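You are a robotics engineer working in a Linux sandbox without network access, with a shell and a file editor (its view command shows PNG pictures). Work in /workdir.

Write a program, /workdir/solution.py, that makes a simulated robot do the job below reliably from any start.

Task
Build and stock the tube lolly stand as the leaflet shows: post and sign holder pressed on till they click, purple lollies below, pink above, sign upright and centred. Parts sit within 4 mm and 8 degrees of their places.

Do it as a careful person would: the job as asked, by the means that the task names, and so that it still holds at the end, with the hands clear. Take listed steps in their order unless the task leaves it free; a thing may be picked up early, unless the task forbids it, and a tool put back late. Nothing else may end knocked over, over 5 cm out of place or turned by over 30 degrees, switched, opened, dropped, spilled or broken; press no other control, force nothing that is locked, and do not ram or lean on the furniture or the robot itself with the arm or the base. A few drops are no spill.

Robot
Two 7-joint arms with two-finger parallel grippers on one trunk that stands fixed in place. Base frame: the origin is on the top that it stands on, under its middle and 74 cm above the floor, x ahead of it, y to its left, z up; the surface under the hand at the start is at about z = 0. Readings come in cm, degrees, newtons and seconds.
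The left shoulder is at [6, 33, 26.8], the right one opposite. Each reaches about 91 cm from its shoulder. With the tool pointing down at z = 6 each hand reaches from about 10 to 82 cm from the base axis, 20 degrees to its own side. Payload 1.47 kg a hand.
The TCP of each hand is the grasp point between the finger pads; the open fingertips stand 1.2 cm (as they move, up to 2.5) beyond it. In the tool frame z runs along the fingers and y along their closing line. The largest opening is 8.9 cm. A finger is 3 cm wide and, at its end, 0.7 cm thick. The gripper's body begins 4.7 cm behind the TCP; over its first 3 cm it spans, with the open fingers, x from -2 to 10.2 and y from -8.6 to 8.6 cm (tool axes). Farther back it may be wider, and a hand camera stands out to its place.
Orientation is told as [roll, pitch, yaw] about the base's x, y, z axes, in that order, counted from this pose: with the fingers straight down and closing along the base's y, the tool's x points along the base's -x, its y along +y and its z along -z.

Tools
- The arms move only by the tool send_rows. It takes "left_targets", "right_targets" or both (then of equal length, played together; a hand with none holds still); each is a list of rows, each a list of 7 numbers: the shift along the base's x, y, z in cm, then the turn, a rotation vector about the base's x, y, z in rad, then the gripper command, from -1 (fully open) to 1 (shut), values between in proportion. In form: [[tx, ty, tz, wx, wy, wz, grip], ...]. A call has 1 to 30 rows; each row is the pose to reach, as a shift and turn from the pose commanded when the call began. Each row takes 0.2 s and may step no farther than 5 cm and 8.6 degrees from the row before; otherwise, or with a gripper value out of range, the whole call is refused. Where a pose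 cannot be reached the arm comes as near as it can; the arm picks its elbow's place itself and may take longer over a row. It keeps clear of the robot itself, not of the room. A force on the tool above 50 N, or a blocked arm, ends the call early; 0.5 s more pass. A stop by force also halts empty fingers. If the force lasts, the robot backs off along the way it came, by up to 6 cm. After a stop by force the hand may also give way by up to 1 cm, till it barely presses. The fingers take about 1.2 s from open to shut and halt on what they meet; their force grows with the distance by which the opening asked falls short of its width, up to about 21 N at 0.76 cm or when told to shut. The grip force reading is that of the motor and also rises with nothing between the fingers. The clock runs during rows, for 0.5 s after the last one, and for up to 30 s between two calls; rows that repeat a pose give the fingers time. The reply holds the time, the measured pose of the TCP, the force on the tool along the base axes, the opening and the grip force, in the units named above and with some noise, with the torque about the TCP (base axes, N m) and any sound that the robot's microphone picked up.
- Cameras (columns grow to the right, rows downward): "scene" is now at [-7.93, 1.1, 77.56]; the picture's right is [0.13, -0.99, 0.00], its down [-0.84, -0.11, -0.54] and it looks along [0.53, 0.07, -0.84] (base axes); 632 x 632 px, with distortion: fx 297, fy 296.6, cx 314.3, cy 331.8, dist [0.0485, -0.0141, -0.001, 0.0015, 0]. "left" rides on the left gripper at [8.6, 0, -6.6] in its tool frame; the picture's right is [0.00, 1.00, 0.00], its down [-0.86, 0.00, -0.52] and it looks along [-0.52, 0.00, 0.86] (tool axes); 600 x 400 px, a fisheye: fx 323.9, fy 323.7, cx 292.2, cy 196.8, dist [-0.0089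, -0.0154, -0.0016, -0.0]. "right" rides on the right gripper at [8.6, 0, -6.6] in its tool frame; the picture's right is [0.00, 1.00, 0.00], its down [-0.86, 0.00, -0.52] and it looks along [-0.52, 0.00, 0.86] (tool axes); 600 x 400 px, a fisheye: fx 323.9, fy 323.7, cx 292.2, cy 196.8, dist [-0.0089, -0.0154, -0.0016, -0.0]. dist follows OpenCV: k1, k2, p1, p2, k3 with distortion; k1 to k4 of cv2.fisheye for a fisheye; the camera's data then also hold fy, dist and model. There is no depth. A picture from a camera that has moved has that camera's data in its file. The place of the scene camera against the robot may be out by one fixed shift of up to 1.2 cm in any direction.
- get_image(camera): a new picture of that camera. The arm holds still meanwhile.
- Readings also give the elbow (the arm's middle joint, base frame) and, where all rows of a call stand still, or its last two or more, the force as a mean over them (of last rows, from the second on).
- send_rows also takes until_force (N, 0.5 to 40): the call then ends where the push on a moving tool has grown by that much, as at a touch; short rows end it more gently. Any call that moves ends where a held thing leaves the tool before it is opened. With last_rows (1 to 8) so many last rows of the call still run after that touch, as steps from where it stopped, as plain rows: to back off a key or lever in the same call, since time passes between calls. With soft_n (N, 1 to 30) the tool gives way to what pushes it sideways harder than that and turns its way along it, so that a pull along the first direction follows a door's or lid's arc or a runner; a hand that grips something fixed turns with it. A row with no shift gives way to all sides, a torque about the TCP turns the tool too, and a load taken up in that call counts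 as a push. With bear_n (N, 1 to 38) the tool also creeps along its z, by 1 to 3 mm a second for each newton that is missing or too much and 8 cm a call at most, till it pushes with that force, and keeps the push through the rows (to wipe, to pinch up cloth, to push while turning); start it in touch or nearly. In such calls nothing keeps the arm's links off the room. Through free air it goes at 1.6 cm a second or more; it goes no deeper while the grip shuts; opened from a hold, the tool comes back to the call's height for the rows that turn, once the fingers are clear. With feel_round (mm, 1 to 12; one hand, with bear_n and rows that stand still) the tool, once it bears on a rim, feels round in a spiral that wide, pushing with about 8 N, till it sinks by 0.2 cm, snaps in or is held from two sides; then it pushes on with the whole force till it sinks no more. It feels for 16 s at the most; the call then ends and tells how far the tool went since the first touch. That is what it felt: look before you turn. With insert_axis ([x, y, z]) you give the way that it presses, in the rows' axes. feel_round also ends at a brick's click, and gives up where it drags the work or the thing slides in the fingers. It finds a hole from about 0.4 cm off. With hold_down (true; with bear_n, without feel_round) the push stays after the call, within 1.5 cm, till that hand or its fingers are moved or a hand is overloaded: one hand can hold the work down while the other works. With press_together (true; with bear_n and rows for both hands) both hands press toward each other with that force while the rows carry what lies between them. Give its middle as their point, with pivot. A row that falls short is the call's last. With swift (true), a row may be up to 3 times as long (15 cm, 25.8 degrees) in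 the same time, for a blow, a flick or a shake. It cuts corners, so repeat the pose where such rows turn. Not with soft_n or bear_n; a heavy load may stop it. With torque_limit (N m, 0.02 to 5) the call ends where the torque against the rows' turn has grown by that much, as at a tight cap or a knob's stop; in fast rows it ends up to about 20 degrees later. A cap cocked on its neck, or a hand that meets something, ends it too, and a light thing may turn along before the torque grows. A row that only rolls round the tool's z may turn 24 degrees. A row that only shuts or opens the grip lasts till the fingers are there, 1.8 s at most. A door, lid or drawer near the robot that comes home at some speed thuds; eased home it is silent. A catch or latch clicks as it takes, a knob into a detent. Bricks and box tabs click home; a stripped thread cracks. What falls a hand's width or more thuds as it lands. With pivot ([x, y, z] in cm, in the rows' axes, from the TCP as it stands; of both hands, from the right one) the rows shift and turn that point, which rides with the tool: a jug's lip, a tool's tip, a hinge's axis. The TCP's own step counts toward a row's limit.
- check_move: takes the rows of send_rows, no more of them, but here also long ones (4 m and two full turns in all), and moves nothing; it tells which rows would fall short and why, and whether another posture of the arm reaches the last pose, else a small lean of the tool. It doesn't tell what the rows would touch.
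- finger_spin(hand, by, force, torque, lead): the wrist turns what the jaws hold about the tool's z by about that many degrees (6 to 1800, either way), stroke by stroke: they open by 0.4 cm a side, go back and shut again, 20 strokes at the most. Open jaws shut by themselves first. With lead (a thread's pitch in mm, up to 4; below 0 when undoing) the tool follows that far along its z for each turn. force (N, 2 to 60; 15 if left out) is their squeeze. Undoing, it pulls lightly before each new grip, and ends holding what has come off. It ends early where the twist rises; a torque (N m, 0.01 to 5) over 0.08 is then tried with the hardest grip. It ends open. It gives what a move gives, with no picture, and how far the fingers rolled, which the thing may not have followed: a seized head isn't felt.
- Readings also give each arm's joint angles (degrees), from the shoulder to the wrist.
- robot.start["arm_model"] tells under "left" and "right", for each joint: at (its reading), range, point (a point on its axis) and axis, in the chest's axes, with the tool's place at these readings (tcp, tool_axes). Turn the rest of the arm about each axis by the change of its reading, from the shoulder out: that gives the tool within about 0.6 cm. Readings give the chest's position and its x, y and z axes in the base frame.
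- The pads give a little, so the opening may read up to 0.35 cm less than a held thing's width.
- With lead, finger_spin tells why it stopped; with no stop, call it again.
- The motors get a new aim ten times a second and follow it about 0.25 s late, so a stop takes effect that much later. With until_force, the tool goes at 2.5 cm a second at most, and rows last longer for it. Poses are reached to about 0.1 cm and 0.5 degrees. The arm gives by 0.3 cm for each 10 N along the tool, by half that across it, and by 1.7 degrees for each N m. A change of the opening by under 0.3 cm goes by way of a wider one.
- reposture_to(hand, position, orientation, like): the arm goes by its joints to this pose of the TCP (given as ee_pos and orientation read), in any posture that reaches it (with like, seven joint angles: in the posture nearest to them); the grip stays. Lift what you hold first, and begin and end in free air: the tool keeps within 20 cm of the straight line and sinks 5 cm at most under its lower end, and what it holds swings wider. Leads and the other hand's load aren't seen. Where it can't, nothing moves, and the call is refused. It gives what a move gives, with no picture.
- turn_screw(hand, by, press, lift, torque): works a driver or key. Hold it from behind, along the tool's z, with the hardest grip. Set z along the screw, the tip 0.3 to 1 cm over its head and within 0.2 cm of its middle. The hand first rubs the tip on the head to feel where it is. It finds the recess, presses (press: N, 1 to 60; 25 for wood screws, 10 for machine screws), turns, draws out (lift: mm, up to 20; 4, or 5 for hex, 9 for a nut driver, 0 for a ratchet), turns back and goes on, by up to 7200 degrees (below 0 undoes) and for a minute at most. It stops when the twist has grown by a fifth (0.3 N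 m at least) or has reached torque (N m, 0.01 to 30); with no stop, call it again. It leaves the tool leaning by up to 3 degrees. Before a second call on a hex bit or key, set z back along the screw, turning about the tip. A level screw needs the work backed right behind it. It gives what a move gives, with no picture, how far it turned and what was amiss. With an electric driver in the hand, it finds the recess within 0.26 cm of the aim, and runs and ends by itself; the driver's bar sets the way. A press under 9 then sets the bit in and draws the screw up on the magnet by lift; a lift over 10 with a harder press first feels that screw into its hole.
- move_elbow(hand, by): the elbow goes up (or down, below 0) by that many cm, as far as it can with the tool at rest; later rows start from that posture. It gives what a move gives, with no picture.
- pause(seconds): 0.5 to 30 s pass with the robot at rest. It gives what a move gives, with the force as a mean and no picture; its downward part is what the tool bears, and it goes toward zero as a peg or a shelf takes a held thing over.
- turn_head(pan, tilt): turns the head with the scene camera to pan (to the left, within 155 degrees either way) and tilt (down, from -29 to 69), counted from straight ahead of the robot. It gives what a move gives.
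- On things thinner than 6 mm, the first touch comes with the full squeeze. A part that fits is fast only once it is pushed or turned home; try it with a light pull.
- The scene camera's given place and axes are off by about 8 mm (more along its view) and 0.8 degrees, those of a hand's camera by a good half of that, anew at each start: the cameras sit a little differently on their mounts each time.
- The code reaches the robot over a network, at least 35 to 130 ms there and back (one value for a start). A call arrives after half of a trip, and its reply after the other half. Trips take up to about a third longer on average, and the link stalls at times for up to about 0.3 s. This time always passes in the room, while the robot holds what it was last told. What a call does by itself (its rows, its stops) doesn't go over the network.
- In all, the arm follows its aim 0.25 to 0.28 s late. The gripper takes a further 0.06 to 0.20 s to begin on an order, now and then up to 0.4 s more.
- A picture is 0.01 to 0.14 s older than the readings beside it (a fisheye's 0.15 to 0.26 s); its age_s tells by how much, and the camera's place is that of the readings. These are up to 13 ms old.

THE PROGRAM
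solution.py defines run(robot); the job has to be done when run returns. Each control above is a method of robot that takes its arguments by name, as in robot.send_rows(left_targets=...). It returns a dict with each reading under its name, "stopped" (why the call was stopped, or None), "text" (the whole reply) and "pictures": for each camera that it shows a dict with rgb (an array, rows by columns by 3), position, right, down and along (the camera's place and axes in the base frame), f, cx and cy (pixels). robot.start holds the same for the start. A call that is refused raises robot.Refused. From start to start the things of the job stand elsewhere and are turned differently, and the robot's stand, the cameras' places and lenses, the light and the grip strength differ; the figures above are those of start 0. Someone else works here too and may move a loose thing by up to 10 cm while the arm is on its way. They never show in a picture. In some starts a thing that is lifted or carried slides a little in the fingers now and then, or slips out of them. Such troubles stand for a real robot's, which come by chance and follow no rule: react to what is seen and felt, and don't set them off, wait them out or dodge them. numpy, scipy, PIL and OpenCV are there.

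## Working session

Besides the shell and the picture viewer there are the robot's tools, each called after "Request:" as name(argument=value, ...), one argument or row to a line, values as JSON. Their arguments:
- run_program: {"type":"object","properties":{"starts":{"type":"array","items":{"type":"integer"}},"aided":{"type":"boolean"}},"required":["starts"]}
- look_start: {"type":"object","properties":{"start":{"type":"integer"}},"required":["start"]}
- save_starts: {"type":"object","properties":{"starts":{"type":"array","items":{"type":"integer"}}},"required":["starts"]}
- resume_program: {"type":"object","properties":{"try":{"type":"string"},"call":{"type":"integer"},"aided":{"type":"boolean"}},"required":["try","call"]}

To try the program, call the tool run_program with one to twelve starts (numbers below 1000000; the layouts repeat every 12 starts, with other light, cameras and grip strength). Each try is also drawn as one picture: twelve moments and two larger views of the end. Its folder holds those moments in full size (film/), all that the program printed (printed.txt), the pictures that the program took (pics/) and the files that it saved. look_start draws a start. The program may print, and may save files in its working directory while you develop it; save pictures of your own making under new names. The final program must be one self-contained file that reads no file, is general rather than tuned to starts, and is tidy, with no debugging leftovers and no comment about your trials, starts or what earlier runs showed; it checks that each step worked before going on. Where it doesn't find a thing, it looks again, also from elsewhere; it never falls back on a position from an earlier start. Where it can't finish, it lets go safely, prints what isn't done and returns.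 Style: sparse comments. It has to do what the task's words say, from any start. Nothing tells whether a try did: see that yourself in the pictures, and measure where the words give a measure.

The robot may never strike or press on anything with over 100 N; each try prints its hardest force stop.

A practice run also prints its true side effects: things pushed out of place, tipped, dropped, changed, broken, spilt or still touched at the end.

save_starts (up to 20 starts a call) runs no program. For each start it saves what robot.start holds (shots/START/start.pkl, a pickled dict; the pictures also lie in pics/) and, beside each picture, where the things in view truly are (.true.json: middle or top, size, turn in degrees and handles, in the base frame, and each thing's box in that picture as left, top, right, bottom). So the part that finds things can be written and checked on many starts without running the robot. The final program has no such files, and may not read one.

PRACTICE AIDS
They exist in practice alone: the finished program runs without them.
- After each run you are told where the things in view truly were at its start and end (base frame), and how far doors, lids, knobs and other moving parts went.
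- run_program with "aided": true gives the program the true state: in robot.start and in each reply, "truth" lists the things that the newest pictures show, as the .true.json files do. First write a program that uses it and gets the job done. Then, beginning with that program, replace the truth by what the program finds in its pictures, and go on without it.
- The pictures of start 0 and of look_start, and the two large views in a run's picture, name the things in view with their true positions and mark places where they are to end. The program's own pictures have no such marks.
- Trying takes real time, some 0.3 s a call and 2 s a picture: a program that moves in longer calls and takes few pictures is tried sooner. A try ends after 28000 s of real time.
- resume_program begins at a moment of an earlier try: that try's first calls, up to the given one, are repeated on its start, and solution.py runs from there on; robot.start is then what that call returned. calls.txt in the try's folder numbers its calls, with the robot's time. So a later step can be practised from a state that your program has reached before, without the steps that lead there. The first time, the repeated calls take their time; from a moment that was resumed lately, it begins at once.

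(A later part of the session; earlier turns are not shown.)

```bash
cd /workdir; wc -l src/*; ls runs | tail -20; cat src/e_arm.py
```

```text
  114 src/a2_solid.py
   89 src/a_geom.py
   66 src/b_parts.py
  268 src/c_vision.py
  209 src/c_zsearch.py
  122 src/d_motion.py
  342 src/e_arm.py
  118 src/f_plan.py
  460 src/g_job.py
 1788 total
021_start25
021_start26
021_start28
021_start31
022_start25
022_start31
023_start25
023_start31
024_start36
024_start37
024_start38
024_start39
024_start40
024_start41
024_start42
024_start43
024_start44
024_start45
024_start46
024_start47


# ---------------------------------------------------------------- moving

class Setback(Exception):
    """A step went wrong; the state of things has to be looked at again."""


class OutOfReach(Setback):
    """The robot kept the hand from a pose."""


class Table:
    """The things found so far, and the room round them."""

    def __init__(self):
        self.parts, self.columns, self.flanges = [Part("unseen", np.eye(4))], [], []
        self.bounds = np.array([-47.5, 55.0, 66.0])  # y to the right, y to the left, x ahead

    def all(self, kind):
        return [p for p in self.parts if p.kind == kind]

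    def one(self, kind):
        if not self.all(kind):
            raise Setback(f"the {kind} was not found")
        return self.all(kind)[0]

    def move(self, part, pose):
        """What is seated on a part moves with it."""
        for other in self.parts:
            if other.seat and other.seat.base == part.kind:
                self.move(other, pose @ inverse(part.pose) @ other.pose)
        part.pose = pose

    def solids(self, but=()):
        return [s for p in self.parts if p not in but and not p.lost for s in p.solids()]

    def walls(self):
        """Whatever lies beyond the table's edges counts as wall."""
        right, left, back = self.bounds
        return [box(300, 100, 0, 150, y=right - 50), box(300, 100, 0, 150, y=left + 50), box(100, 300, 0, 150, x=back + 50)]


def least_gap(solids, centres, radii, enough=8.0):
    """For each row of balls, its distance from the nearest solid."""
    least = np.full(len(centres), enough)
    for solid in solids:
        rough = np.abs(centres - solid.pose[:3, 3]) - np.abs(solid.pose[:3, :3]) @ solid.half
        rows, balls = np.nonzero(rough.max(-1) - radii < least[:, None])
        np.minimum.at(least, rows, solid.distance(centres[rows, balls]) - radii[balls])
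    return least


class Link:
    """Calls the robot and keeps its latest readings."""

    def __init__(self, robot):
        self.robot, self.state, self.snaps = robot, robot.start, 0

    def call(self, name, **arguments):
        try:
            reply = getattr(self.robot, name)(**arguments)
        except self.robot.Refused as why:
            raise Setback(f"{name} was refused: {why}")
        if "clock" in reply:
            self.state = reply
            self.snaps += any(sound in str(reply.get("heard")) for sound in ("snap", "click"))
        return reply


class Arm:
    WIDEST, CRUISE = 8.9, 10.0
    # Two postures with the upper arm upright. In the second the shoulder's bulge is turned outward.
    ERECT, TUCKED = np.array([[0.0, 0, 0, 68, 0, 115, 0], [160, 0, -160, 85, 0, 115, 0]])

    def __init__(self, link, hand, table):
        self.link, self.hand, self.table = link, hand, table
        self.chain, self.camera = Chain(link.state, hand), Camera()
        self.other, self.grip, self.held, self.hold, self.shunned, self.tucked = None, -1.0, None, None, [], False
        self.rest = frame((41, self.chain.shoulder[1], 40), tool_axes(180))
        table.columns.append(cylinder(5, 0, 31, None, *self.chain.shoulder[:2]))
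        table.flanges += [cylinder(radius, 0, top, None, *self.chain.shoulder[:2]) for radius, top in ((6.95, 10), (6.2, 16))]

    def reading(self, name):
        return np.array(self.link.state[f"{self.hand}_{name}"], float)

    @property
    def tool(self):
        return frame(self.reading("ee_pos"),
                     Rotation.from_euler("xyz", self.reading("orientation"), degrees=True).as_matrix() @ TOOL_DOWN)

    @property
    def joints(self):
        return self.reading("joint angles")

    @property
    def width(self):
        return float(self.reading("width"))

    def load(self):
        """The held part as balls in the tool frame."""
        points = apply(self.hold, outline_points(self.held.kind)) if self.held else np.zeros((0, 3))
        return np.c_[points, np.full(len(points), 0.1)]

    def hand_balls(self):
        return np.vstack([gripper_balls(self.width), self.load()])

    def body(self, q=None):
        """The arm's links and gripper as ball centres and radii."""
        balls = self.hand_balls()
        links, tool = self.chain.balls((self.joints if q is None else q)[None], balls)
        return np.vstack([links[0], tool[0]]), np.r_[Chain.LINKS[:, 4], balls[:, 3]]

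    def wall_gaps(self, q=None):
        centres, radii = self.body(q)
        return np.array([(wall.distance(centres) - radii).min() for wall in self.table.walls()])

    def aside(self):
        """The posture that leaves the other arm most room and keeps off the walls."""
        return self.TUCKED if self.wall_gaps(self.TUCKED).min() > 3 else self.chain.solve(self.rest)[0][0]

    def tool_gap(self, poses, balls, but=(), floor=-0.3):
        """Room round the gripper at these poses. Fingertips may come nearer to things than the rest."""
        poses = np.asarray(poses).reshape(-1, 4, 4)
        centres = np.einsum("nij,bj->nbi", poses[:, :3, :3], balls[:, :3]) + poses[:, None, :3, 3]
        radii = balls[:, 3] + 0.25 * np.maximum(balls[:, 3] - 0.7, 0)
        room = self.table.solids((*but, self.held)) + self.table.walls() + self.table.flanges + TRUNK
        return np.minimum(least_gap(room, centres, radii), (centres[..., 2] - radii).min(1) - floor)

    def link_gap(self, q, balls, other_at=None):
        """Room round the links at these joint angles, and between this arm and itself or the other."""
        links, tool = self.chain.balls(q, balls)
        radii = Chain.LINKS[:, 4]
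        least = least_gap(self.table.solids([self.held]) + TRUNK, links[:, 5:], radii[5:]) - 1
        least = np.minimum(least, least_gap(self.table.walls(), links[:, 4:], radii[4:]))
        least = np.minimum(least, (links[:, 5:, 2] - radii[5:]).min(1) - 1)
        big = (balls[:, 3] > 0.9) | (np.arange(len(balls)) % 4 == 0)
        outer, outer_radii = np.concatenate([links[:, 15:], tool[:, big]], 1), np.r_[radii[15:], balls[big, 3]]
        least = np.minimum(least, least_gap(self.table.columns, outer, outer_radii) - 0.7)
        own = np.linalg.norm(outer[:, :, None] - links[:, None, :6], axis=-1) - outer_radii[:, None] - radii[:6]
        least = np.minimum(least, own.min((1, 2)) - 0.7)
        centres, sizes = self.other.body(other_at)
        keep = (sizes > 0.9) | (np.arange(len(sizes)) % 4 == 0)
        mine, my_radii = np.concatenate([links[:, 6:15], outer], 1), np.r_[radii[6:15], outer_radii]
        apart = cdist(mine.reshape(-1, 3), centres[keep]) - sizes[keep]
        return np.minimum(least, (apart.min(1).reshape(len(q), -1) - my_radii).min(1) - 1.5)

    def rows(self, rows, **options):
        reply = self.link.call("send_rows", **{f"{self.hand}_targets": [[*map(float, r), self.grip] for r in rows]}, **options)
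        self.heed(reply)
        return reply

    def heed(self, reply):
        """Take note of a wall that is nearer than it looked, and of where the held part is."""
        if "something outside" in str(reply["stopped"]):
            self.table.bounds -= np.where(self.wall_gaps() < 3, 3, 0) * np.sign(self.table.bounds)
        if self.held:
            self.held.pose = self.tool @ self.hold
            if "left the tool" in str(reply["stopped"]) or self.width < 0.5 * self.held_width:
                part, self.held.lost = self.held, True
                self.open_to(self.held_width + 1.0)
                raise Setback(f"the {part.kind} slipped out of the fingers")

    def glide(self, goal, step=2.5, **options):
        """Straight to a pose. Returns why the move was stopped, if it was."""
        while True:
            start = self.tool
            distance, angle = gap(start, goal)
            count = max(1, int(np.ceil(max(distance / step, angle / min(7.5, 3 * step)))))
            whole = np.r_[goal[:3, 3] - start[:3, 3], rotvec(goal[:3, :3] @ start[:3, :3].T)]
            stopped = self.rows([whole * (i + 1) / count for i in range(min(count, 30))], **options)["stopped"]
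            if stopped or count <= 30 or gap(self.tool, goal)[0] > distance - 5 * step:
                return stopped

    def reach(self, goal, step=2.5, within=0.3, **options):
        """Straight to a pose through free air, and there to within so many cm."""
        for _ in range(4):
            distance, angle = gap(self.tool, goal)
            if distance < within and angle < 8 * within:
                return
            stopped = self.glide(goal, step, **options)
            if stopped:
                raise Setback(f"the {self.hand} hand was stopped on its way: {stopped}")
        distance, angle = gap(self.tool, goal)
        if distance > within + 0.15 or angle > 8 * within + 1:
            raise OutOfReach(f"the {self.hand} hand fell short by {distance:.1f} cm and {angle:.0f} degrees")

    def bear(self, force, rows, **options):
        """Creep straight down till the tool bears with that force."""
        return self.rows([np.zeros(6)] * rows, bear_n=force, insert_axis=[0, 0, -1], **options)

    def open_to(self, width):
        self.held, self.grip = None, float(np.clip(1 - 2 * width / self.WIDEST, -1, 1))
        self.rows([np.zeros(6)] * 2)

    def shut(self):
        self.grip = 1.0
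        self.rows([np.zeros(6)])
        self.rows([np.zeros(6)] * 2)

    def take(self, part, hold):
        self.held, self.hold, self.held_width = part, hold, self.width
        part.pose, part.seat = self.tool @ hold, None

    def hop(self, q):
        """By the joints, in stretches short enough to stay near the straight line."""
        start = self.joints
        for pieces in range(1, 7):
            places = self.chain.forward(np.linspace(start, q, 6 * pieces + 1))[:, :3, 3]
            bows = np.vstack([places[i:i + 7] - np.linspace(places[i], places[i + 6], 7) for i in range(0, 6 * pieces, 6)])
            if np.linalg.norm(bows, axis=1).max() < 12 and bows[:, 2].min() > -3:
                break
        for stop in np.linspace(start, q, pieces + 1)[1:]:
            pose = self.chain.forward(stop)[0]
            angles = Rotation.from_matrix(pose[:3, :3] @ TOOL_DOWN).as_euler("xyz", degrees=True)
            try:
                reply = self.link.call("reposture_to", hand=self.hand, position=pose[:3, 3].tolist(),
                                       orientation=angles.tolist(), like=stop.tolist())
            except Setback:
                for q in np.linspace(self.joints, stop, 2 + int(np.abs(stop - self.joints).max() / 10))[1:]:
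                    self.reach(self.chain.forward(q)[0], within=1.0)
                continue
            self.heed(reply)
            if reply["stopped"]:
                raise Setback(f"the {self.hand} arm was stopped on its way: {reply['stopped']}")
            if gap(self.tool, pose)[0] > 2:
                raise OutOfReach(f"the {self.hand} arm did not get to its posture")

    def is_near(self, goal):
        """Whether a short straight way leads to the goal, above the small things and with room."""
        (distance, angle), balls = gap(self.tool, goal), self.hand_balls()
        if distance > 15 or angle > 25 or abs(self.joints[2]) > 45:
            return False
        poses = [between(self.tool, goal, t) for t in np.linspace(0, 1, 8)]
        q, fine = self.chain.solve(poses, self.joints)
        return (fine.all() and min(apply(p, balls[:, :3])[:, 2].min() for p in poses) > self.CRUISE
                and min(self.tool_gap(poses, balls).min(), self.link_gap(q, balls).min()) > 1.5)

    def route(self, goal):
        """A way up, across by the joints and down to the goal that has room; None if there is none."""
        balls, here = self.hand_balls(), self.tool

        def room(q):
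            return np.minimum(self.tool_gap(self.chain.forward(q), balls), self.link_gap(q, balls))

        def climb(pose, seed):
            """Poses on the way up from a pose, straight or along the tool, with their joint angles."""
            found = []
            for way in (UP, -pose[:3, 2]) if pose[2, 2] > -0.97 else (UP,):
                poses = [shifted(pose, way * h) for h in range(0, 33, 2)]
                q, fine = self.chain.solve(poses, seed)
                gaps = room(q)
                fine = np.logical_and.accumulate(fine & (gaps > min(gaps[0] - 0.1, 0.8)))
                fine[0] |= seed is not None
                found += [(2 * i, poses[i], q[i], gaps[i]) for i in range(0, 17, 2) if fine[i]]
            return [f for f in found if apply(f[1], balls[:, :3])[:, 2].min() > self.CRUISE] or found

        def passage(*stops):
            legs = [np.linspace(a, b, 3 + int(np.abs(b - a)[:6].max() / 3 + abs(b - a)[6] / 12)) for a, b in zip(stops, stops[1:])]
            return room(np.vstack(legs)).min()

        pairs = sorted(itertools.product(climb(here, self.joints), climb(goal, None)),
                       key=lambda p: max(p[0][0], p[1][0]) + 0.3 * (p[0][0] + p[1][0]))
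        best, least = None, min([1.0] + [max(p[k][3] for p in pairs) - 0.2 for k in (0, 1) if pairs])
        for detour in (False, True):
            for a, b in pairs[::5] if detour else pairs:
                for via in self.detours(a[2], b[2]) if detour else [()]:
                    if least < min(a[3], b[3], 2.5) and passage(a[2], *via, b[2]) > least:
                        best, least = (a[1], [*via, b[2]]), passage(a[2], *via, b[2])
            if best:
                return best

    def detours(self, a, b):
        """Postures high over the table in which the arm can swing and the hand can roll."""
        for away in (36, 48):
            q = self.chain.solve(frame((*(self.chain.shoulder[:2] + (away, 0)), 42), tool_axes(180)))[0][0]
            for share in ((0.5,), (0.15, 0.85)):
                yield [np.r_[a[0] + t * (b[0] - a[0]), q[1:6], a[6] + t * (b[6] - a[6])] for t in share]
            yield [np.r_[q[:6], a[6]], np.r_[q[:6], b[6]]]

    def try_travel(self, goal, within=0.3):
        try:
            if self.tucked:
                self.tucked = False
                self.hop(self.ERECT)
            distance, angle = gap(self.tool, goal)
            if (distance > 0.5 or angle > 2) and not self.is_near(goal):
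                route = self.route(goal)
                if route is None:
                    return False
                self.reach(route[0], within=1.0)
                for q in route[1]:
                    self.hop(q)
            self.reach(goal, within=within, **({"until_force": 8} if self.held and goal[2, 3] < self.tool[2, 3] - 1 else {}))
        except OutOfReach:
            return False
        return True

    def travel(self, goal, within=0.3):
        """Go to a pose, if need be after the other arm has made way. False if there is no way."""
        if self.try_travel(goal, within):
            return True
        if self.other.tucked or not self.other.try_travel(self.other.rest, 1.0):
            return False
        return self.try_travel(goal, within) or self.other.tuck() and self.try_travel(goal, within)

    def tuck(self):
        if self.aside() is self.TUCKED and self.try_travel(self.chain.forward(self.ERECT)[0], 1.0):
            self.hop(self.TUCKED)
            self.tucked = abs(self.joints[2]) > 90
        return self.tucked

    def make_way(self, goal):
        """Rest, and tucked if that gives the other arm room which it needs at its goal."""
        self.park()
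        q, balls = self.other.chain.solve([goal, backed(goal, 7), shifted(goal, 7 * UP)])[0], self.other.hand_balls()
        if self.other.link_gap(q, balls).min() < min(2.0, self.other.link_gap(q, balls, self.aside()).min() - 0.3):
            self.tuck()

    def shortfall(self, goal):
        """By how much the robot itself expects to fall short on the straight way to the goal."""
        row = [*map(float, np.r_[goal[:3, 3] - self.tool[:3, 3], rotvec(goal[:3, :3] @ self.tool[:3, :3].T)]), self.grip]
        short = re.search(r"short by ([\d.]+) cm", self.link.call("check_move", **{f"{self.hand}_targets": [row]})["text"])
        return float(short[1]) if short else 0.0

    def park(self):
        for _ in range(4):
            if self.travel(self.rest, 1.0):
                break
            self.glide(shifted(self.tool, 8 * UP), until_force=6)
        else:
            raise Setback(f"there is no free way for the {self.hand} arm")
        if not self.held and self.grip > -1:
            self.open_to(self.WIDEST)

    def look(self):
        time.sleep(0.3)  # a picture is older than its readings, so let the arm settle
        picture = self.link.call("get_image", camera=self.hand)["pictures"][self.hand]
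        centres, radii = self.other.body()
        limbs = [cylinder(r, z - r, z + r, None, x, y) for (x, y, z), r in zip(centres, radii) if r > 2]
        screens = finger_solids(self.tool, self.width) + finger_solids(self.other.tool, self.other.width)
        return View(picture, self.camera, screens + limbs + self.table.columns + TRUNK)
```

```bash
cd /workdir; cat src/g_job.py
```

```text
# ---------------------------------------------------------------- the job

# The leaflet's steps: the part, what it goes on, its places there, and how deep it enters.
STEPS = [("purple", "foot", [(*cup, 1.8) for cup in FOOT_CUPS], 1.4),
         ("post", "foot", [(0, 0, 2.0)], 1.8),
         ("tier", "foot", [(0, 0, 12.6)], 4.05),
         ("holder", "foot", [(0, 0, 15.06)], 1.6),
         ("pink", "tier", [(*cup, 0.4) for cup in TIER_CUPS], 1.4),
         ("sign", "foot", [(0, 0, 21.35)], 1.5)]
SNAP_ON = ("post", "holder")
HOME_DEPTH = {"post": 1.8, "sign": 1.4}

# Views that cover the table: the spot looked at, and the camera's yaw, pitch and distance.
OUTLOOKS = {
    "left": [((24, 38, 0), 180, 5, 46), ((14, 46, 0), -140, 8, 44), ((40, 42, 0), -90, 12, 46), ((46, 16, 5), 20, 0, 46),
             ((38, 8, 0), -90, 5, 48), ((14, 15, 0), -130, 5, 46), ((22, 8, 0), 180, 5, 46)],
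    "right": [((22, -32, 0), 180, 5, 46), ((40, -38, 0), -90, 0, 46), ((46, -12, 5), -20, 0, 46), ((36, -8, 0), 90, 5, 48),
              ((14, -16, 0), 165, -8, 50), ((22, -4, 0), 180, 5, 46)]}


class Seat:
    """A place for a part on another part, its base, or else on the table."""

    def __init__(self, table, kind, base, place, entry):
        self.table, self.kind, self.base, self.place, self.entry = table, kind, base, place, entry

    @property
    def pose(self):
        return self.table.one(self.base).pose @ self.place if self.base else self.place

    def holds(self, pose):
        return gap(self.pose, pose)[0] < 0.35 and lean_of(pose) < 6


class Job:
    PATIENCE = 10  # failed tries at one part

    def __init__(self, robot):
        self.link, self.table, self.calibrated, self.misses, self.homes = Link(robot), Table(), False, 0, {}
        self.arms = [Arm(self.link, hand, self.table) for hand in HANDS]
        self.arms[0].other, self.arms[1].other = self.arms[::-1]
        self.seats = [Seat(self.table, kind, base, frame(place), entry) for kind, base, places, entry in STEPS for place in places]

    def empty_seats(self):
        return [s for s in self.seats if all(p.seat is not s for p in self.table.parts)]

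    def work(self):
        """Look, build, and look again, after a setback as at the end."""
        for _ in range(24):
            try:
                self.take_stock(self.survey())
                if not self.empty_seats():
                    return
                while self.misses < self.PATIENCE and (seats := self.empty_seats()):
                    filled = self.fill([s for s in seats if s.kind == seats[0].kind])
                    self.misses = 0 if filled else self.misses + 1
            except Setback as why:
                print(f"Setback: {why}.")
                self.misses += 1
            if self.misses >= self.PATIENCE:
                return

    # ------------------------------------------------------------ looking

    def survey(self):
        """Pictures of the whole table by each empty hand, from other sides when something was missed before."""
        swing, views = (0, 0, 30, -30, 55, -55)[self.misses % 6], []
        for arm in sorted(self.arms, key=lambda a: a.tool[2, 3]):
            arm.park()
        for arm in [a for a in self.arms if not a.held] or self.arms:
            for spot, yaw, pitch, distance in OUTLOOKS[arm.hand]:
                if any(arm.try_travel(viewpoint(spot, y, pitch, distance), 1.0) for y in (yaw + swing, yaw)):
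                    views.append(arm.look())
                    views[-1].learn_table()
            arm.park()
        if not self.calibrated:
            self.table.bounds[:2] = [table_edge(views, side) or bound for side, bound in zip((-1, 1), self.table.bounds)]
        return views

    def search(self, views):
        return Search(views, (-10, self.table.bounds[0]), (70, self.table.bounds[1]))

    def take_stock(self, views):
        """Confirm each part in its seat or where it was, and search for the rest."""
        table = self.table
        if not self.calibrated:
            self.calibrate_roughly(views)
        search = self.search(views)
        for kind, count in STOCK.items():
            old = [p for p in table.all(kind) if all(p is not arm.held for arm in self.arms)]
            table.parts = [p for p in table.parts if p not in old]
            for part in self.confirmed(search, kind, old):
                if len(table.all(kind)) < count and all(differ(kind, part.pose, p.pose, 1.5, 180) for p in table.all(kind)):
                    table.parts.append(part)
            while len(table.all(kind)) < count and (fit := search.find(kind, table.solids())):
                table.parts.append(Part(kind, fit.pose))
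                if kind in HOME_DEPTH and lean_of(fit.pose) < 1:
                    self.homes[kind] = Seat(table, kind, None, fit.pose, HOME_DEPTH[kind])
                    if kind == "sign":
                        table.parts = [p for p in table.parts if p.kind != "rest"] + [Part("rest", shifted(fit.pose, -0.6 * UP))]
            if kind == "foot" and old and table.all(kind):
                table.move(old[0], table.one(kind).pose)
        if not self.calibrated:
            self.calibrate_closely(views)

    def confirmed(self, search, kind, old):
        """The parts of a kind that the views show in seats, or where they last were."""
        others, waiting = self.table.solids(), {s.kind for s in self.empty_seats() if s.kind != kind}
        for seat in self.seats:
            if seat.kind in waiting:
                break
            if seat.kind == kind and self.table.all(seat.base):
                was = next((p for p in old if p.seat is seat), None)
                pose = was.pose if was else seat.pose
                views = search.views_of(kind, pose)
                fit = views and fit_part(views, kind, pose, (0.15, 0.15, 0.3, 0, 0, 2), (6, 4, 2), others)
                if was and (kind in (*SNAP_ON, "tier") or not fit or fit.count < 25 or fit.support > 0.15):
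                    yield was
                elif fit and fit.support > 0.35:
                    yield Part(kind, fit.pose, seat if kind not in SNAP_ON and seat.holds(fit.pose) else None)
        for part in old:
            if not part.seat and not part.lost:
                views = search.views_of(kind, part.pose)
                fit = views and refit(views, kind, part.pose, others)
                if fit and fit.support > 0.3:
                    yield Part(kind, news(fit, views, part, others))
                elif not fit or fit.count < 25:
                    yield part

    def calibrate_roughly(self, views):
        """The round plates of the foot and the tier tell how the cameras sit on their mounts."""
        search, plates = self.search(views), []
        for kind in ("foot", "tier"):
            share = search.share("teal", [s for plate in plates for s in plate.solids()])
            plates += [Part(kind + " plate", pose) for _, pose in search.guesses(kind, share, rests(kind, False), 1)]
        if len(plates) < 2:
            raise Setback("the foot and the tier were not both seen")
        calibrate(views, plates, (14, 8, 4))
        self.table.parts = [p for p in self.table.parts if p.kind != "unseen"]

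    def calibrate_closely(self, views):
        foot, views = self.table.one("foot"), list(views)
        for arm in self.arms:
            for yaw in (0, 90, 180, 270):
                wishes = [(abs(swing) / 30 + abs(pitch - 5) / 20 + far / 5, yaw + swing, pitch, 22 + far)
                          for swing in (-30, -15, 0, 15, 30) for pitch in (-10, 5, 20) for far in (0, 5)]
                if any(arm.try_travel(pose, 1.0) for pose in choose_viewpoint(arm, foot.pose[:3, 3] + 2 * UP, wishes, [foot])):
                    views.append(arm.look())
            arm.park()
        plates = [foot, *self.table.all("tier")]
        calibrate(views, plates, (6, 3, 2), self.table.solids(plates))
        self.calibrated = True

    def sight_stand(self, views):
        """Refit the foot and the tier on it. A stand that is not where it was is a setback."""
        astray = []
        for base in self.table.all("foot") + [tier for tier in self.table.all("tier") if tier.seat]:
            others = self.table.solids([base])
            fit = fit_part(views, base.kind, base.pose, (0.25, 0.25, 0, 0, 0, 2), (8, 4, 2), others)
            if fit.support > 0.25:
                self.table.move(base, news(fit, views, base, others))
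            astray.append(fit.support <= 0.25 and fit.count > 25)
        if all(astray):
            raise Setback("the stand is not where it was")

    def sight_hold(self, arm, views):
        """Refit how a part sits in the fingers: it may have slid along the pads or swung between them."""
        part, others = arm.held, self.table.solids([arm.held])
        pads, kind, doubt = arm.tool @ frame((0, 0, fingertip(arm.width) - 1.2)), part.kind, (0.2, 0.03, 0.3, 0.3, 4, 0.3)
        if kind in LOLLIES and lean_of(part.pose) < 30:
            pads, kind, doubt = frame(pads[:3, 3], part.pose[:3, :3]), "held " + kind, (0.08, 0.03, 0.3, 0.3, 1.2, 0.3)

        def fit_from(slide, swing):
            pose = pads @ frame(rotation=turn("y", swing)) @ inverse(pads) @ part.pose @ frame((0, 0, -slide))
            fit = fit_part(views, kind, pose, doubt, (8, 4, 2), others, pads)
            return fit.support - 0.07 * bool(slide or swing), fit.pose

        support, pose = max((fit_from(*start) for start in ((0, 0), (0.5, 0), (1.1, 0), (0, -7), (0, 7))), key=lambda f: f[0])
        if support > 0.2:
            part.pose, arm.hold = pose, inverse(arm.tool) @ pose

    def call_witness(self, arm, seat):
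        """The other hand comes to watch from the side, if it can, and best with the base as the background."""
        spot = seat.pose[:3, 3] + (seat.entry + 0.7) * UP
        facing = np.degrees(np.arctan2(arm.tool[1, 1], arm.tool[0, 1]))
        inward = unit(seat.pose[:2, :2] @ -seat.place[:2, 3]) * (seat.kind in LOLLIES)
        wishes = [(abs(wrap(yaw - facing, 180)) / 30 + abs(pitch + 15) / 30 + far / 10 - inward @ turn("z", yaw)[:2, 0],
                   yaw, pitch, 22 + far) for yaw in range(0, 360, 15) for pitch in (0, -15, -25) for far in (0, 6, 12)]
        return any(arm.other.try_travel(pose, 1.0) for pose in choose_viewpoint(arm.other, spot, wishes, [arm.held]))

    # ------------------------------------------------------------ handling

    def fill(self, seats):
        """Bring one part to one of these seats. False if it only came a step nearer."""
        kind = seats[0].kind
        arm = min((a for a in self.arms if a.held), key=lambda a: a.held.kind != kind, default=None)
        if not arm:
            loose = [p for p in self.table.all(kind) if not p.seat]
            grasp = self.plan(loose, seats) or self.lift_obstacle(loose) and self.plan(loose, seats)
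            if not grasp:
                raise Setback(f"no way was found to grasp the {kind} part" if loose else f"no {kind} part was found")
            if not self.pick(grasp):
                return False
            arm = grasp.arm
        if arm.held.kind == kind and self.place(arm, seats):
            return True
        if not self.place(arm, self.spare_seats(arm.held)):
            raise Setback(f"the {arm.held.kind} part could not be put down")
        return False

    def plan(self, parts, seats):
        """The best grasp that gets one of the parts into a seat, or else to where it can be taken anew."""
        arms, best = [a for a in self.arms if not a.held], None
        for direct in (True, False):
            for part in parts:
                if goals := [s.pose for s in (seats if direct else self.spare_seats(part))]:
                    best = plan_grasp(arms, part, goals, self.nearby(part.kind), best.total if best else np.inf) or best
            if best:
                break
        return best

    def lift_obstacle(self, parts):
        """One hand lifts a loose neighbour that leaves the other no room to grasp."""
        loose = [p for p in self.table.parts if p.kind in GRIPS and not p.seat and not p.lost]
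        pairs = [(gap(part.pose, obstacle.pose)[0], part, obstacle) for part in parts for obstacle in loose if obstacle is not part]
        for _, part, obstacle in sorted(pairs, key=lambda p: p[0])[:4]:
            obstacle.lost = True
            freed = [plan_grasp([arm.other], part, [part.pose]) for arm in self.arms]
            obstacle.lost = False
            lifts = [(lift.total + grasp.total, lift) for arm, grasp in zip(self.arms, freed)
                     if grasp and (lift := plan_grasp([arm], obstacle, [obstacle.pose]))]
            if lifts:
                lift = min(lifts, key=lambda option: option[0])[1]
                lifted = self.pick(lift)
                lift.arm.park()
                return lifted
        return False

    def nearby(self, kind):
        """What comes between the fingers as a part goes on."""
        return self.table.all("post") if kind == "tier" else []

    def spare_seats(self, part):
        """Where a part can be put down to be taken anew: where it came from, or standing or lying in the clear."""
        kind, others = part.kind, self.table.solids([a.held for a in self.arms])
        seats, outline = [self.homes[kind]] if kind in self.homes else [], outline_points(kind)
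        attitudes = [] if kind in HOME_DEPTH else [turn("z", yaw) for yaw in ((0,) if kind in LOLLIES else (0, 90))]
        if kind in LYING_GRIPS and lean_of(part.pose) > 30:
            level = turn("y", 90) @ axes_along(part.pose[:3, 2], -UP).T @ part.pose[:3, :3]
            attitudes += [turn("z", yaw) @ level for yaw in range(0, 360, 60)]
        spots = np.mgrid[20:48:2, -40:44:2, 1:2].reshape(3, -1).T.astype(float)
        merit = np.minimum(distance_to(others, spots), 10) - np.linalg.norm(spots - (32, 0, 1), axis=1) / 15
        for _ in range(3):
            spot = spots[merit.argmax()]
            merit[np.linalg.norm(spots - spot, axis=1) < 10] = -np.inf
            for rotation in attitudes:
                points = outline @ rotation.T
                pose = frame((*(spot - points.mean(0))[:2], -points[:, 2].min()), rotation)
                if distance_to(others, apply(pose, outline)).min() > 2:
                    seats.append(Seat(self.table, kind, None, pose, 0.0))
        goals = [s.pose for s in self.empty_seats() if s.kind == kind and self.table.all(s.base)]
        return [s for s in seats if goals and plan_grasp(self.arms, Part(kind, s.pose), goals, self.nearby(kind), 7)] or seats

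    def pick(self, grasp):
        """False if the grasp has to be planned anew, as there is no way to it or a closer look tells against it."""
        arm, part = grasp.arm, grasp.part
        aim = grasp.source @ grasp.pose
        arm.other.make_way(aim)
        arm.open_to(grasp.opening)
        views = []
        if part.kind in ("sign", "post") or lean_of(part.pose) > 1:
            views = [arm.look() for side in (-6, 6) if arm.try_travel(aim @ frame((0, side, -9)), 1.0)]
        if not arm.travel(backed(aim, 7)):
            arm.shunned.append(aim)
            return False
        views.append(arm.look())
        others = self.table.solids([part])
        fit = (best_spin(views, part.kind, grasp.source, others) if part.kind == "post" else
               refit(views, part.kind, grasp.source, others, 0.5, (16, 8, 4, 2)))
        if fit.support < 0.25 or fit.each[-1] < 0.2 and part.kind != "sign":
            part.lost = True
            raise Setback(f"the {part.kind} part is not where it was")
        part.pose, aim = fit.pose, fit.pose @ grasp.pose
        if np.isinf(pose_costs(arm, [aim], grasp.width, grasp.opening, [part])[0]) and differ(part.kind, fit.pose, grasp.source, 0.3, 4):
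            return False
        short = arm.shortfall(aim)
        if short > (0.8 if part.kind in LOLLIES and lean_of(part.pose) < 30 else 0.3):
            arm.shunned.append(aim)
            return False
        aim = backed(aim, 1.2 * short)
        try:
            self.seize(grasp, aim)
        except Setback:
            arm.shunned.append(aim)
            arm.open_to(grasp.opening)
            arm.glide(backed(aim, 7))
            raise
        return True

    @staticmethod
    def seize(grasp, aim):
        arm, part = grasp.arm, grasp.part
        arm.reach(backed(aim, 4), within=0.2)
        if not arm.glide(aim, 0.5, until_force=4):
            arm.reach(aim, 0.5, 0.2, until_force=4)
        elif gap(arm.tool, aim)[0] < 0.5:
            arm.glide(backed(arm.tool, 0.15))
        else:
            raise Setback(f"the fingers met something on their way to the {part.kind} part")
        arm.shut()
        if abs(arm.width - grasp.width) > 0.4 or arm.width < 0.05:
            raise Setback(f"the fingers shut to {arm.width:.1f} cm on the {part.kind} part")
        planned, seen = inverse(grasp.pose), inverse(arm.tool) @ part.pose
        arm.take(part, shifted(planned, (seen - planned)[:3, 3] * (1, 0, 1)))
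        if arm.glide(shifted(arm.tool, 3.5 * UP), 0.5, until_force=10):
            raise Setback(f"the {part.kind} part did not come free")

    def place(self, arm, seats):
        """Put the held part into the seat that suits the hold best. False if none suits or it does not go in."""
        part, snaps = arm.held, self.link.snaps

        def aim(height):
            return shifted(seat.pose @ likeness @ inverse(arm.hold), height * UP)

        but = [part, *self.nearby(part.kind)]
        for _ in range(4):
            choices = [(*best_turn(arm, part.kind, [s.pose], inverse(arm.hold), arm.width, arm.width + 0.8, but), s) for s in seats]
            cost, pose, seat = min(choices, key=lambda c: c[0], default=(np.inf, None, None))
            if np.isinf(cost):
                return False
            likeness = inverse(seat.pose) @ pose
            if arm.travel(aim(seat.entry + 2.0)):
                break
            arm.shunned.append(aim(0))
        else:
            return False
        watchers = [arm] + [arm.other] * (not arm.other.held and self.call_witness(arm, seat))
        for _ in range(5):
            self.line_up(arm, seat, watchers, aim)
            if self.push_home(arm, seat):
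                break
            arm.glide(shifted(arm.tool, (seat.pose[2, 3] + seat.entry + 1.0 - part.pose[2, 3]) * UP), 0.5)
        else:
            return False
        arm.open_to(arm.width + (0.6 if part.kind == "tier" else 0.9))
        part.pose, part.seat = seat.pose @ likeness, seat if seat in self.seats else None
        arm.reach(backed(arm.tool, 6), 1.5, 0.5)
        if part.seat and part.kind in SNAP_ON:
            if self.link.snaps == snaps:
                self.press_on(arm, part)
            if self.link.snaps == snaps:
                part.seat = None
                raise Setback(f"the {part.kind} did not click")
        elif part.seat:
            views, others = [a.look() for a in watchers], self.table.solids([part])
            fit = fit_part(views, part.kind, part.pose, (0.2, 0.2, 0, 3 * (part.kind == "sign"), 0, 3), (6, 3, 2), others)
            if fit.support < 0.2 and fit.count > 25:
                part.seat = None
                raise Setback(f"the {part.kind} part does not show in its place")
            if part.kind == "sign":
                self.centre_sign(arm, part, aim(0))
            else:
                part.pose = news(fit, views, part, others)
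        return True

    def centre_sign(self, arm, sign, grip):
        """The sign is loose in its slot: measure it from both sides, and pinch it upright and to the middle if it is off."""
        middle, facing = apply(sign.pose, 4.5 * UP), yaw_of(sign.pose) + 90
        for _ in range(2):
            views = []
            for side in (-40, 40):
                wishes = [(abs(swing) / 15 + abs(pitch + 15) / 30 + far / 10, facing + back + side + swing, pitch, 24 + far)
                          for back in (0, 180) for swing in (-15, 0, 15) for pitch in (0, -15, -25) for far in (0, 6)]
                if any(arm.other.try_travel(pose, 1.0) for pose in choose_viewpoint(arm.other, middle, wishes, [sign])):
                    views.append(arm.other.look())
            fit = views and fit_part(views, "sign", sign.pose, (0.3, 0.15, 0.1, 3, 1, 2), (8, 4, 2), self.table.solids([sign]))
            if not fit or fit.support < 0.3:
                return
            off = apply(inverse(sign.pose) @ fit.pose, 4.5 * UP)[:2]
            if np.linalg.norm(off * (1, 0.7)) < 0.22:
                return
            arm.reach(shifted(grip, off[0] * sign.pose[:3, 0]), 0.5, 0.1, until_force=4)
            arm.shut()
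            arm.reach(grip, 0.1, 0.1, until_force=4)
            arm.open_to(1.5)
            arm.reach(backed(grip, 6), 1.5, 0.5)

    def line_up(self, arm, seat, watchers, aim):
        """Bring the held part just above its seat, till a look no longer changes the aim much."""
        for _ in range(3):
            place, hold = aim(0) @ arm.hold, arm.hold
            views = [a.look() for a in watchers]
            if seat.base:
                self.sight_stand(views)
            self.sight_hold(arm, views)
            goal = aim(seat.entry + 0.5)
            for _ in range(3):
                miss = (goal @ arm.hold - arm.held.pose)[:3, 3]
                if np.linalg.norm(miss * (1, 1, 0.5)) > 0.13 or gap(arm.tool, goal)[1] > 1:
                    if stopped := arm.glide(goal, 0.6, **({"until_force": 4} if miss[2] < -0.5 else {})):
                        raise Setback(f"the {arm.held.kind} part met something: {stopped}")
            if gap(place, aim(0) @ arm.hold)[0] < 0.35 and gap(hold, arm.hold)[0] < 0.35:
                return

    def push_home(self, arm, seat):
        """Feel for the opening and, once the part has entered, press it home."""
        part, snaps = arm.held, self.link.snaps
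        snap_on = part.kind in SNAP_ON and seat in self.seats

        def height():
            return part.pose[2, 3] - seat.pose[2, 3]

        def sink(rows):
            before = height()
            arm.bear(4, rows)
            if 0.15 < height() < before - 0.1:
                sink(8)

        if not seat.entry:
            arm.bear(2, 12)
            return height() < 0.8
        sink(5 + int(6 * seat.entry))
        if height() > (seat.entry - 0.5 if snap_on else 0.45):
            arm.bear(8 if snap_on else 4, 3, feel_round=5)
            sink(8)
        for force in (15, 22) if snap_on else ():
            if self.link.snaps == snaps and height() < seat.entry - 0.1:
                arm.bear(force, 10)
        return self.link.snaps > snaps or height() < (0.8 if snap_on else 0.6)

    def press_on(self, arm, part):
        """Press on a part's top with shut fingers."""
        over = frame((outline_points(part.kind)[:, 2].max() + fingertip(0) + 1.5) * UP, tool_axes(0))
        cost, pose = best_turn(arm, part.kind, [part.pose, part.pose @ upright(0, 0, 0, 90)], over, 0, arm.width, [part])
        if np.isfinite(cost) and arm.travel(pose @ over):
            arm.shut()
            arm.bear(4, 14)
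            arm.bear(25, 12)
            arm.glide(shifted(pose @ over, 3 * UP))

    def finish(self):
        """Leave nothing in the fingers and the hands clear, and tell what is not done."""
        for arm in self.arms:
            try:
                if arm.held and not self.place(arm, self.spare_seats(arm.held)):
                    arm.glide(shifted(arm.tool, -arm.tool[2, 3] * UP), 0.5, until_force=3)
                    arm.open_to(arm.width + 1.0)
                arm.park()
            except Setback as why:
                print(f"Could not clear the {arm.hand} hand, as {why}.")
        left = [seat.kind for seat in self.empty_seats()]
        print("Not done: " + ", ".join(left) if left else "The stand is built and stocked.")


def run(robot):
    job = Job(robot)
    job.work()
    job.finish()
```

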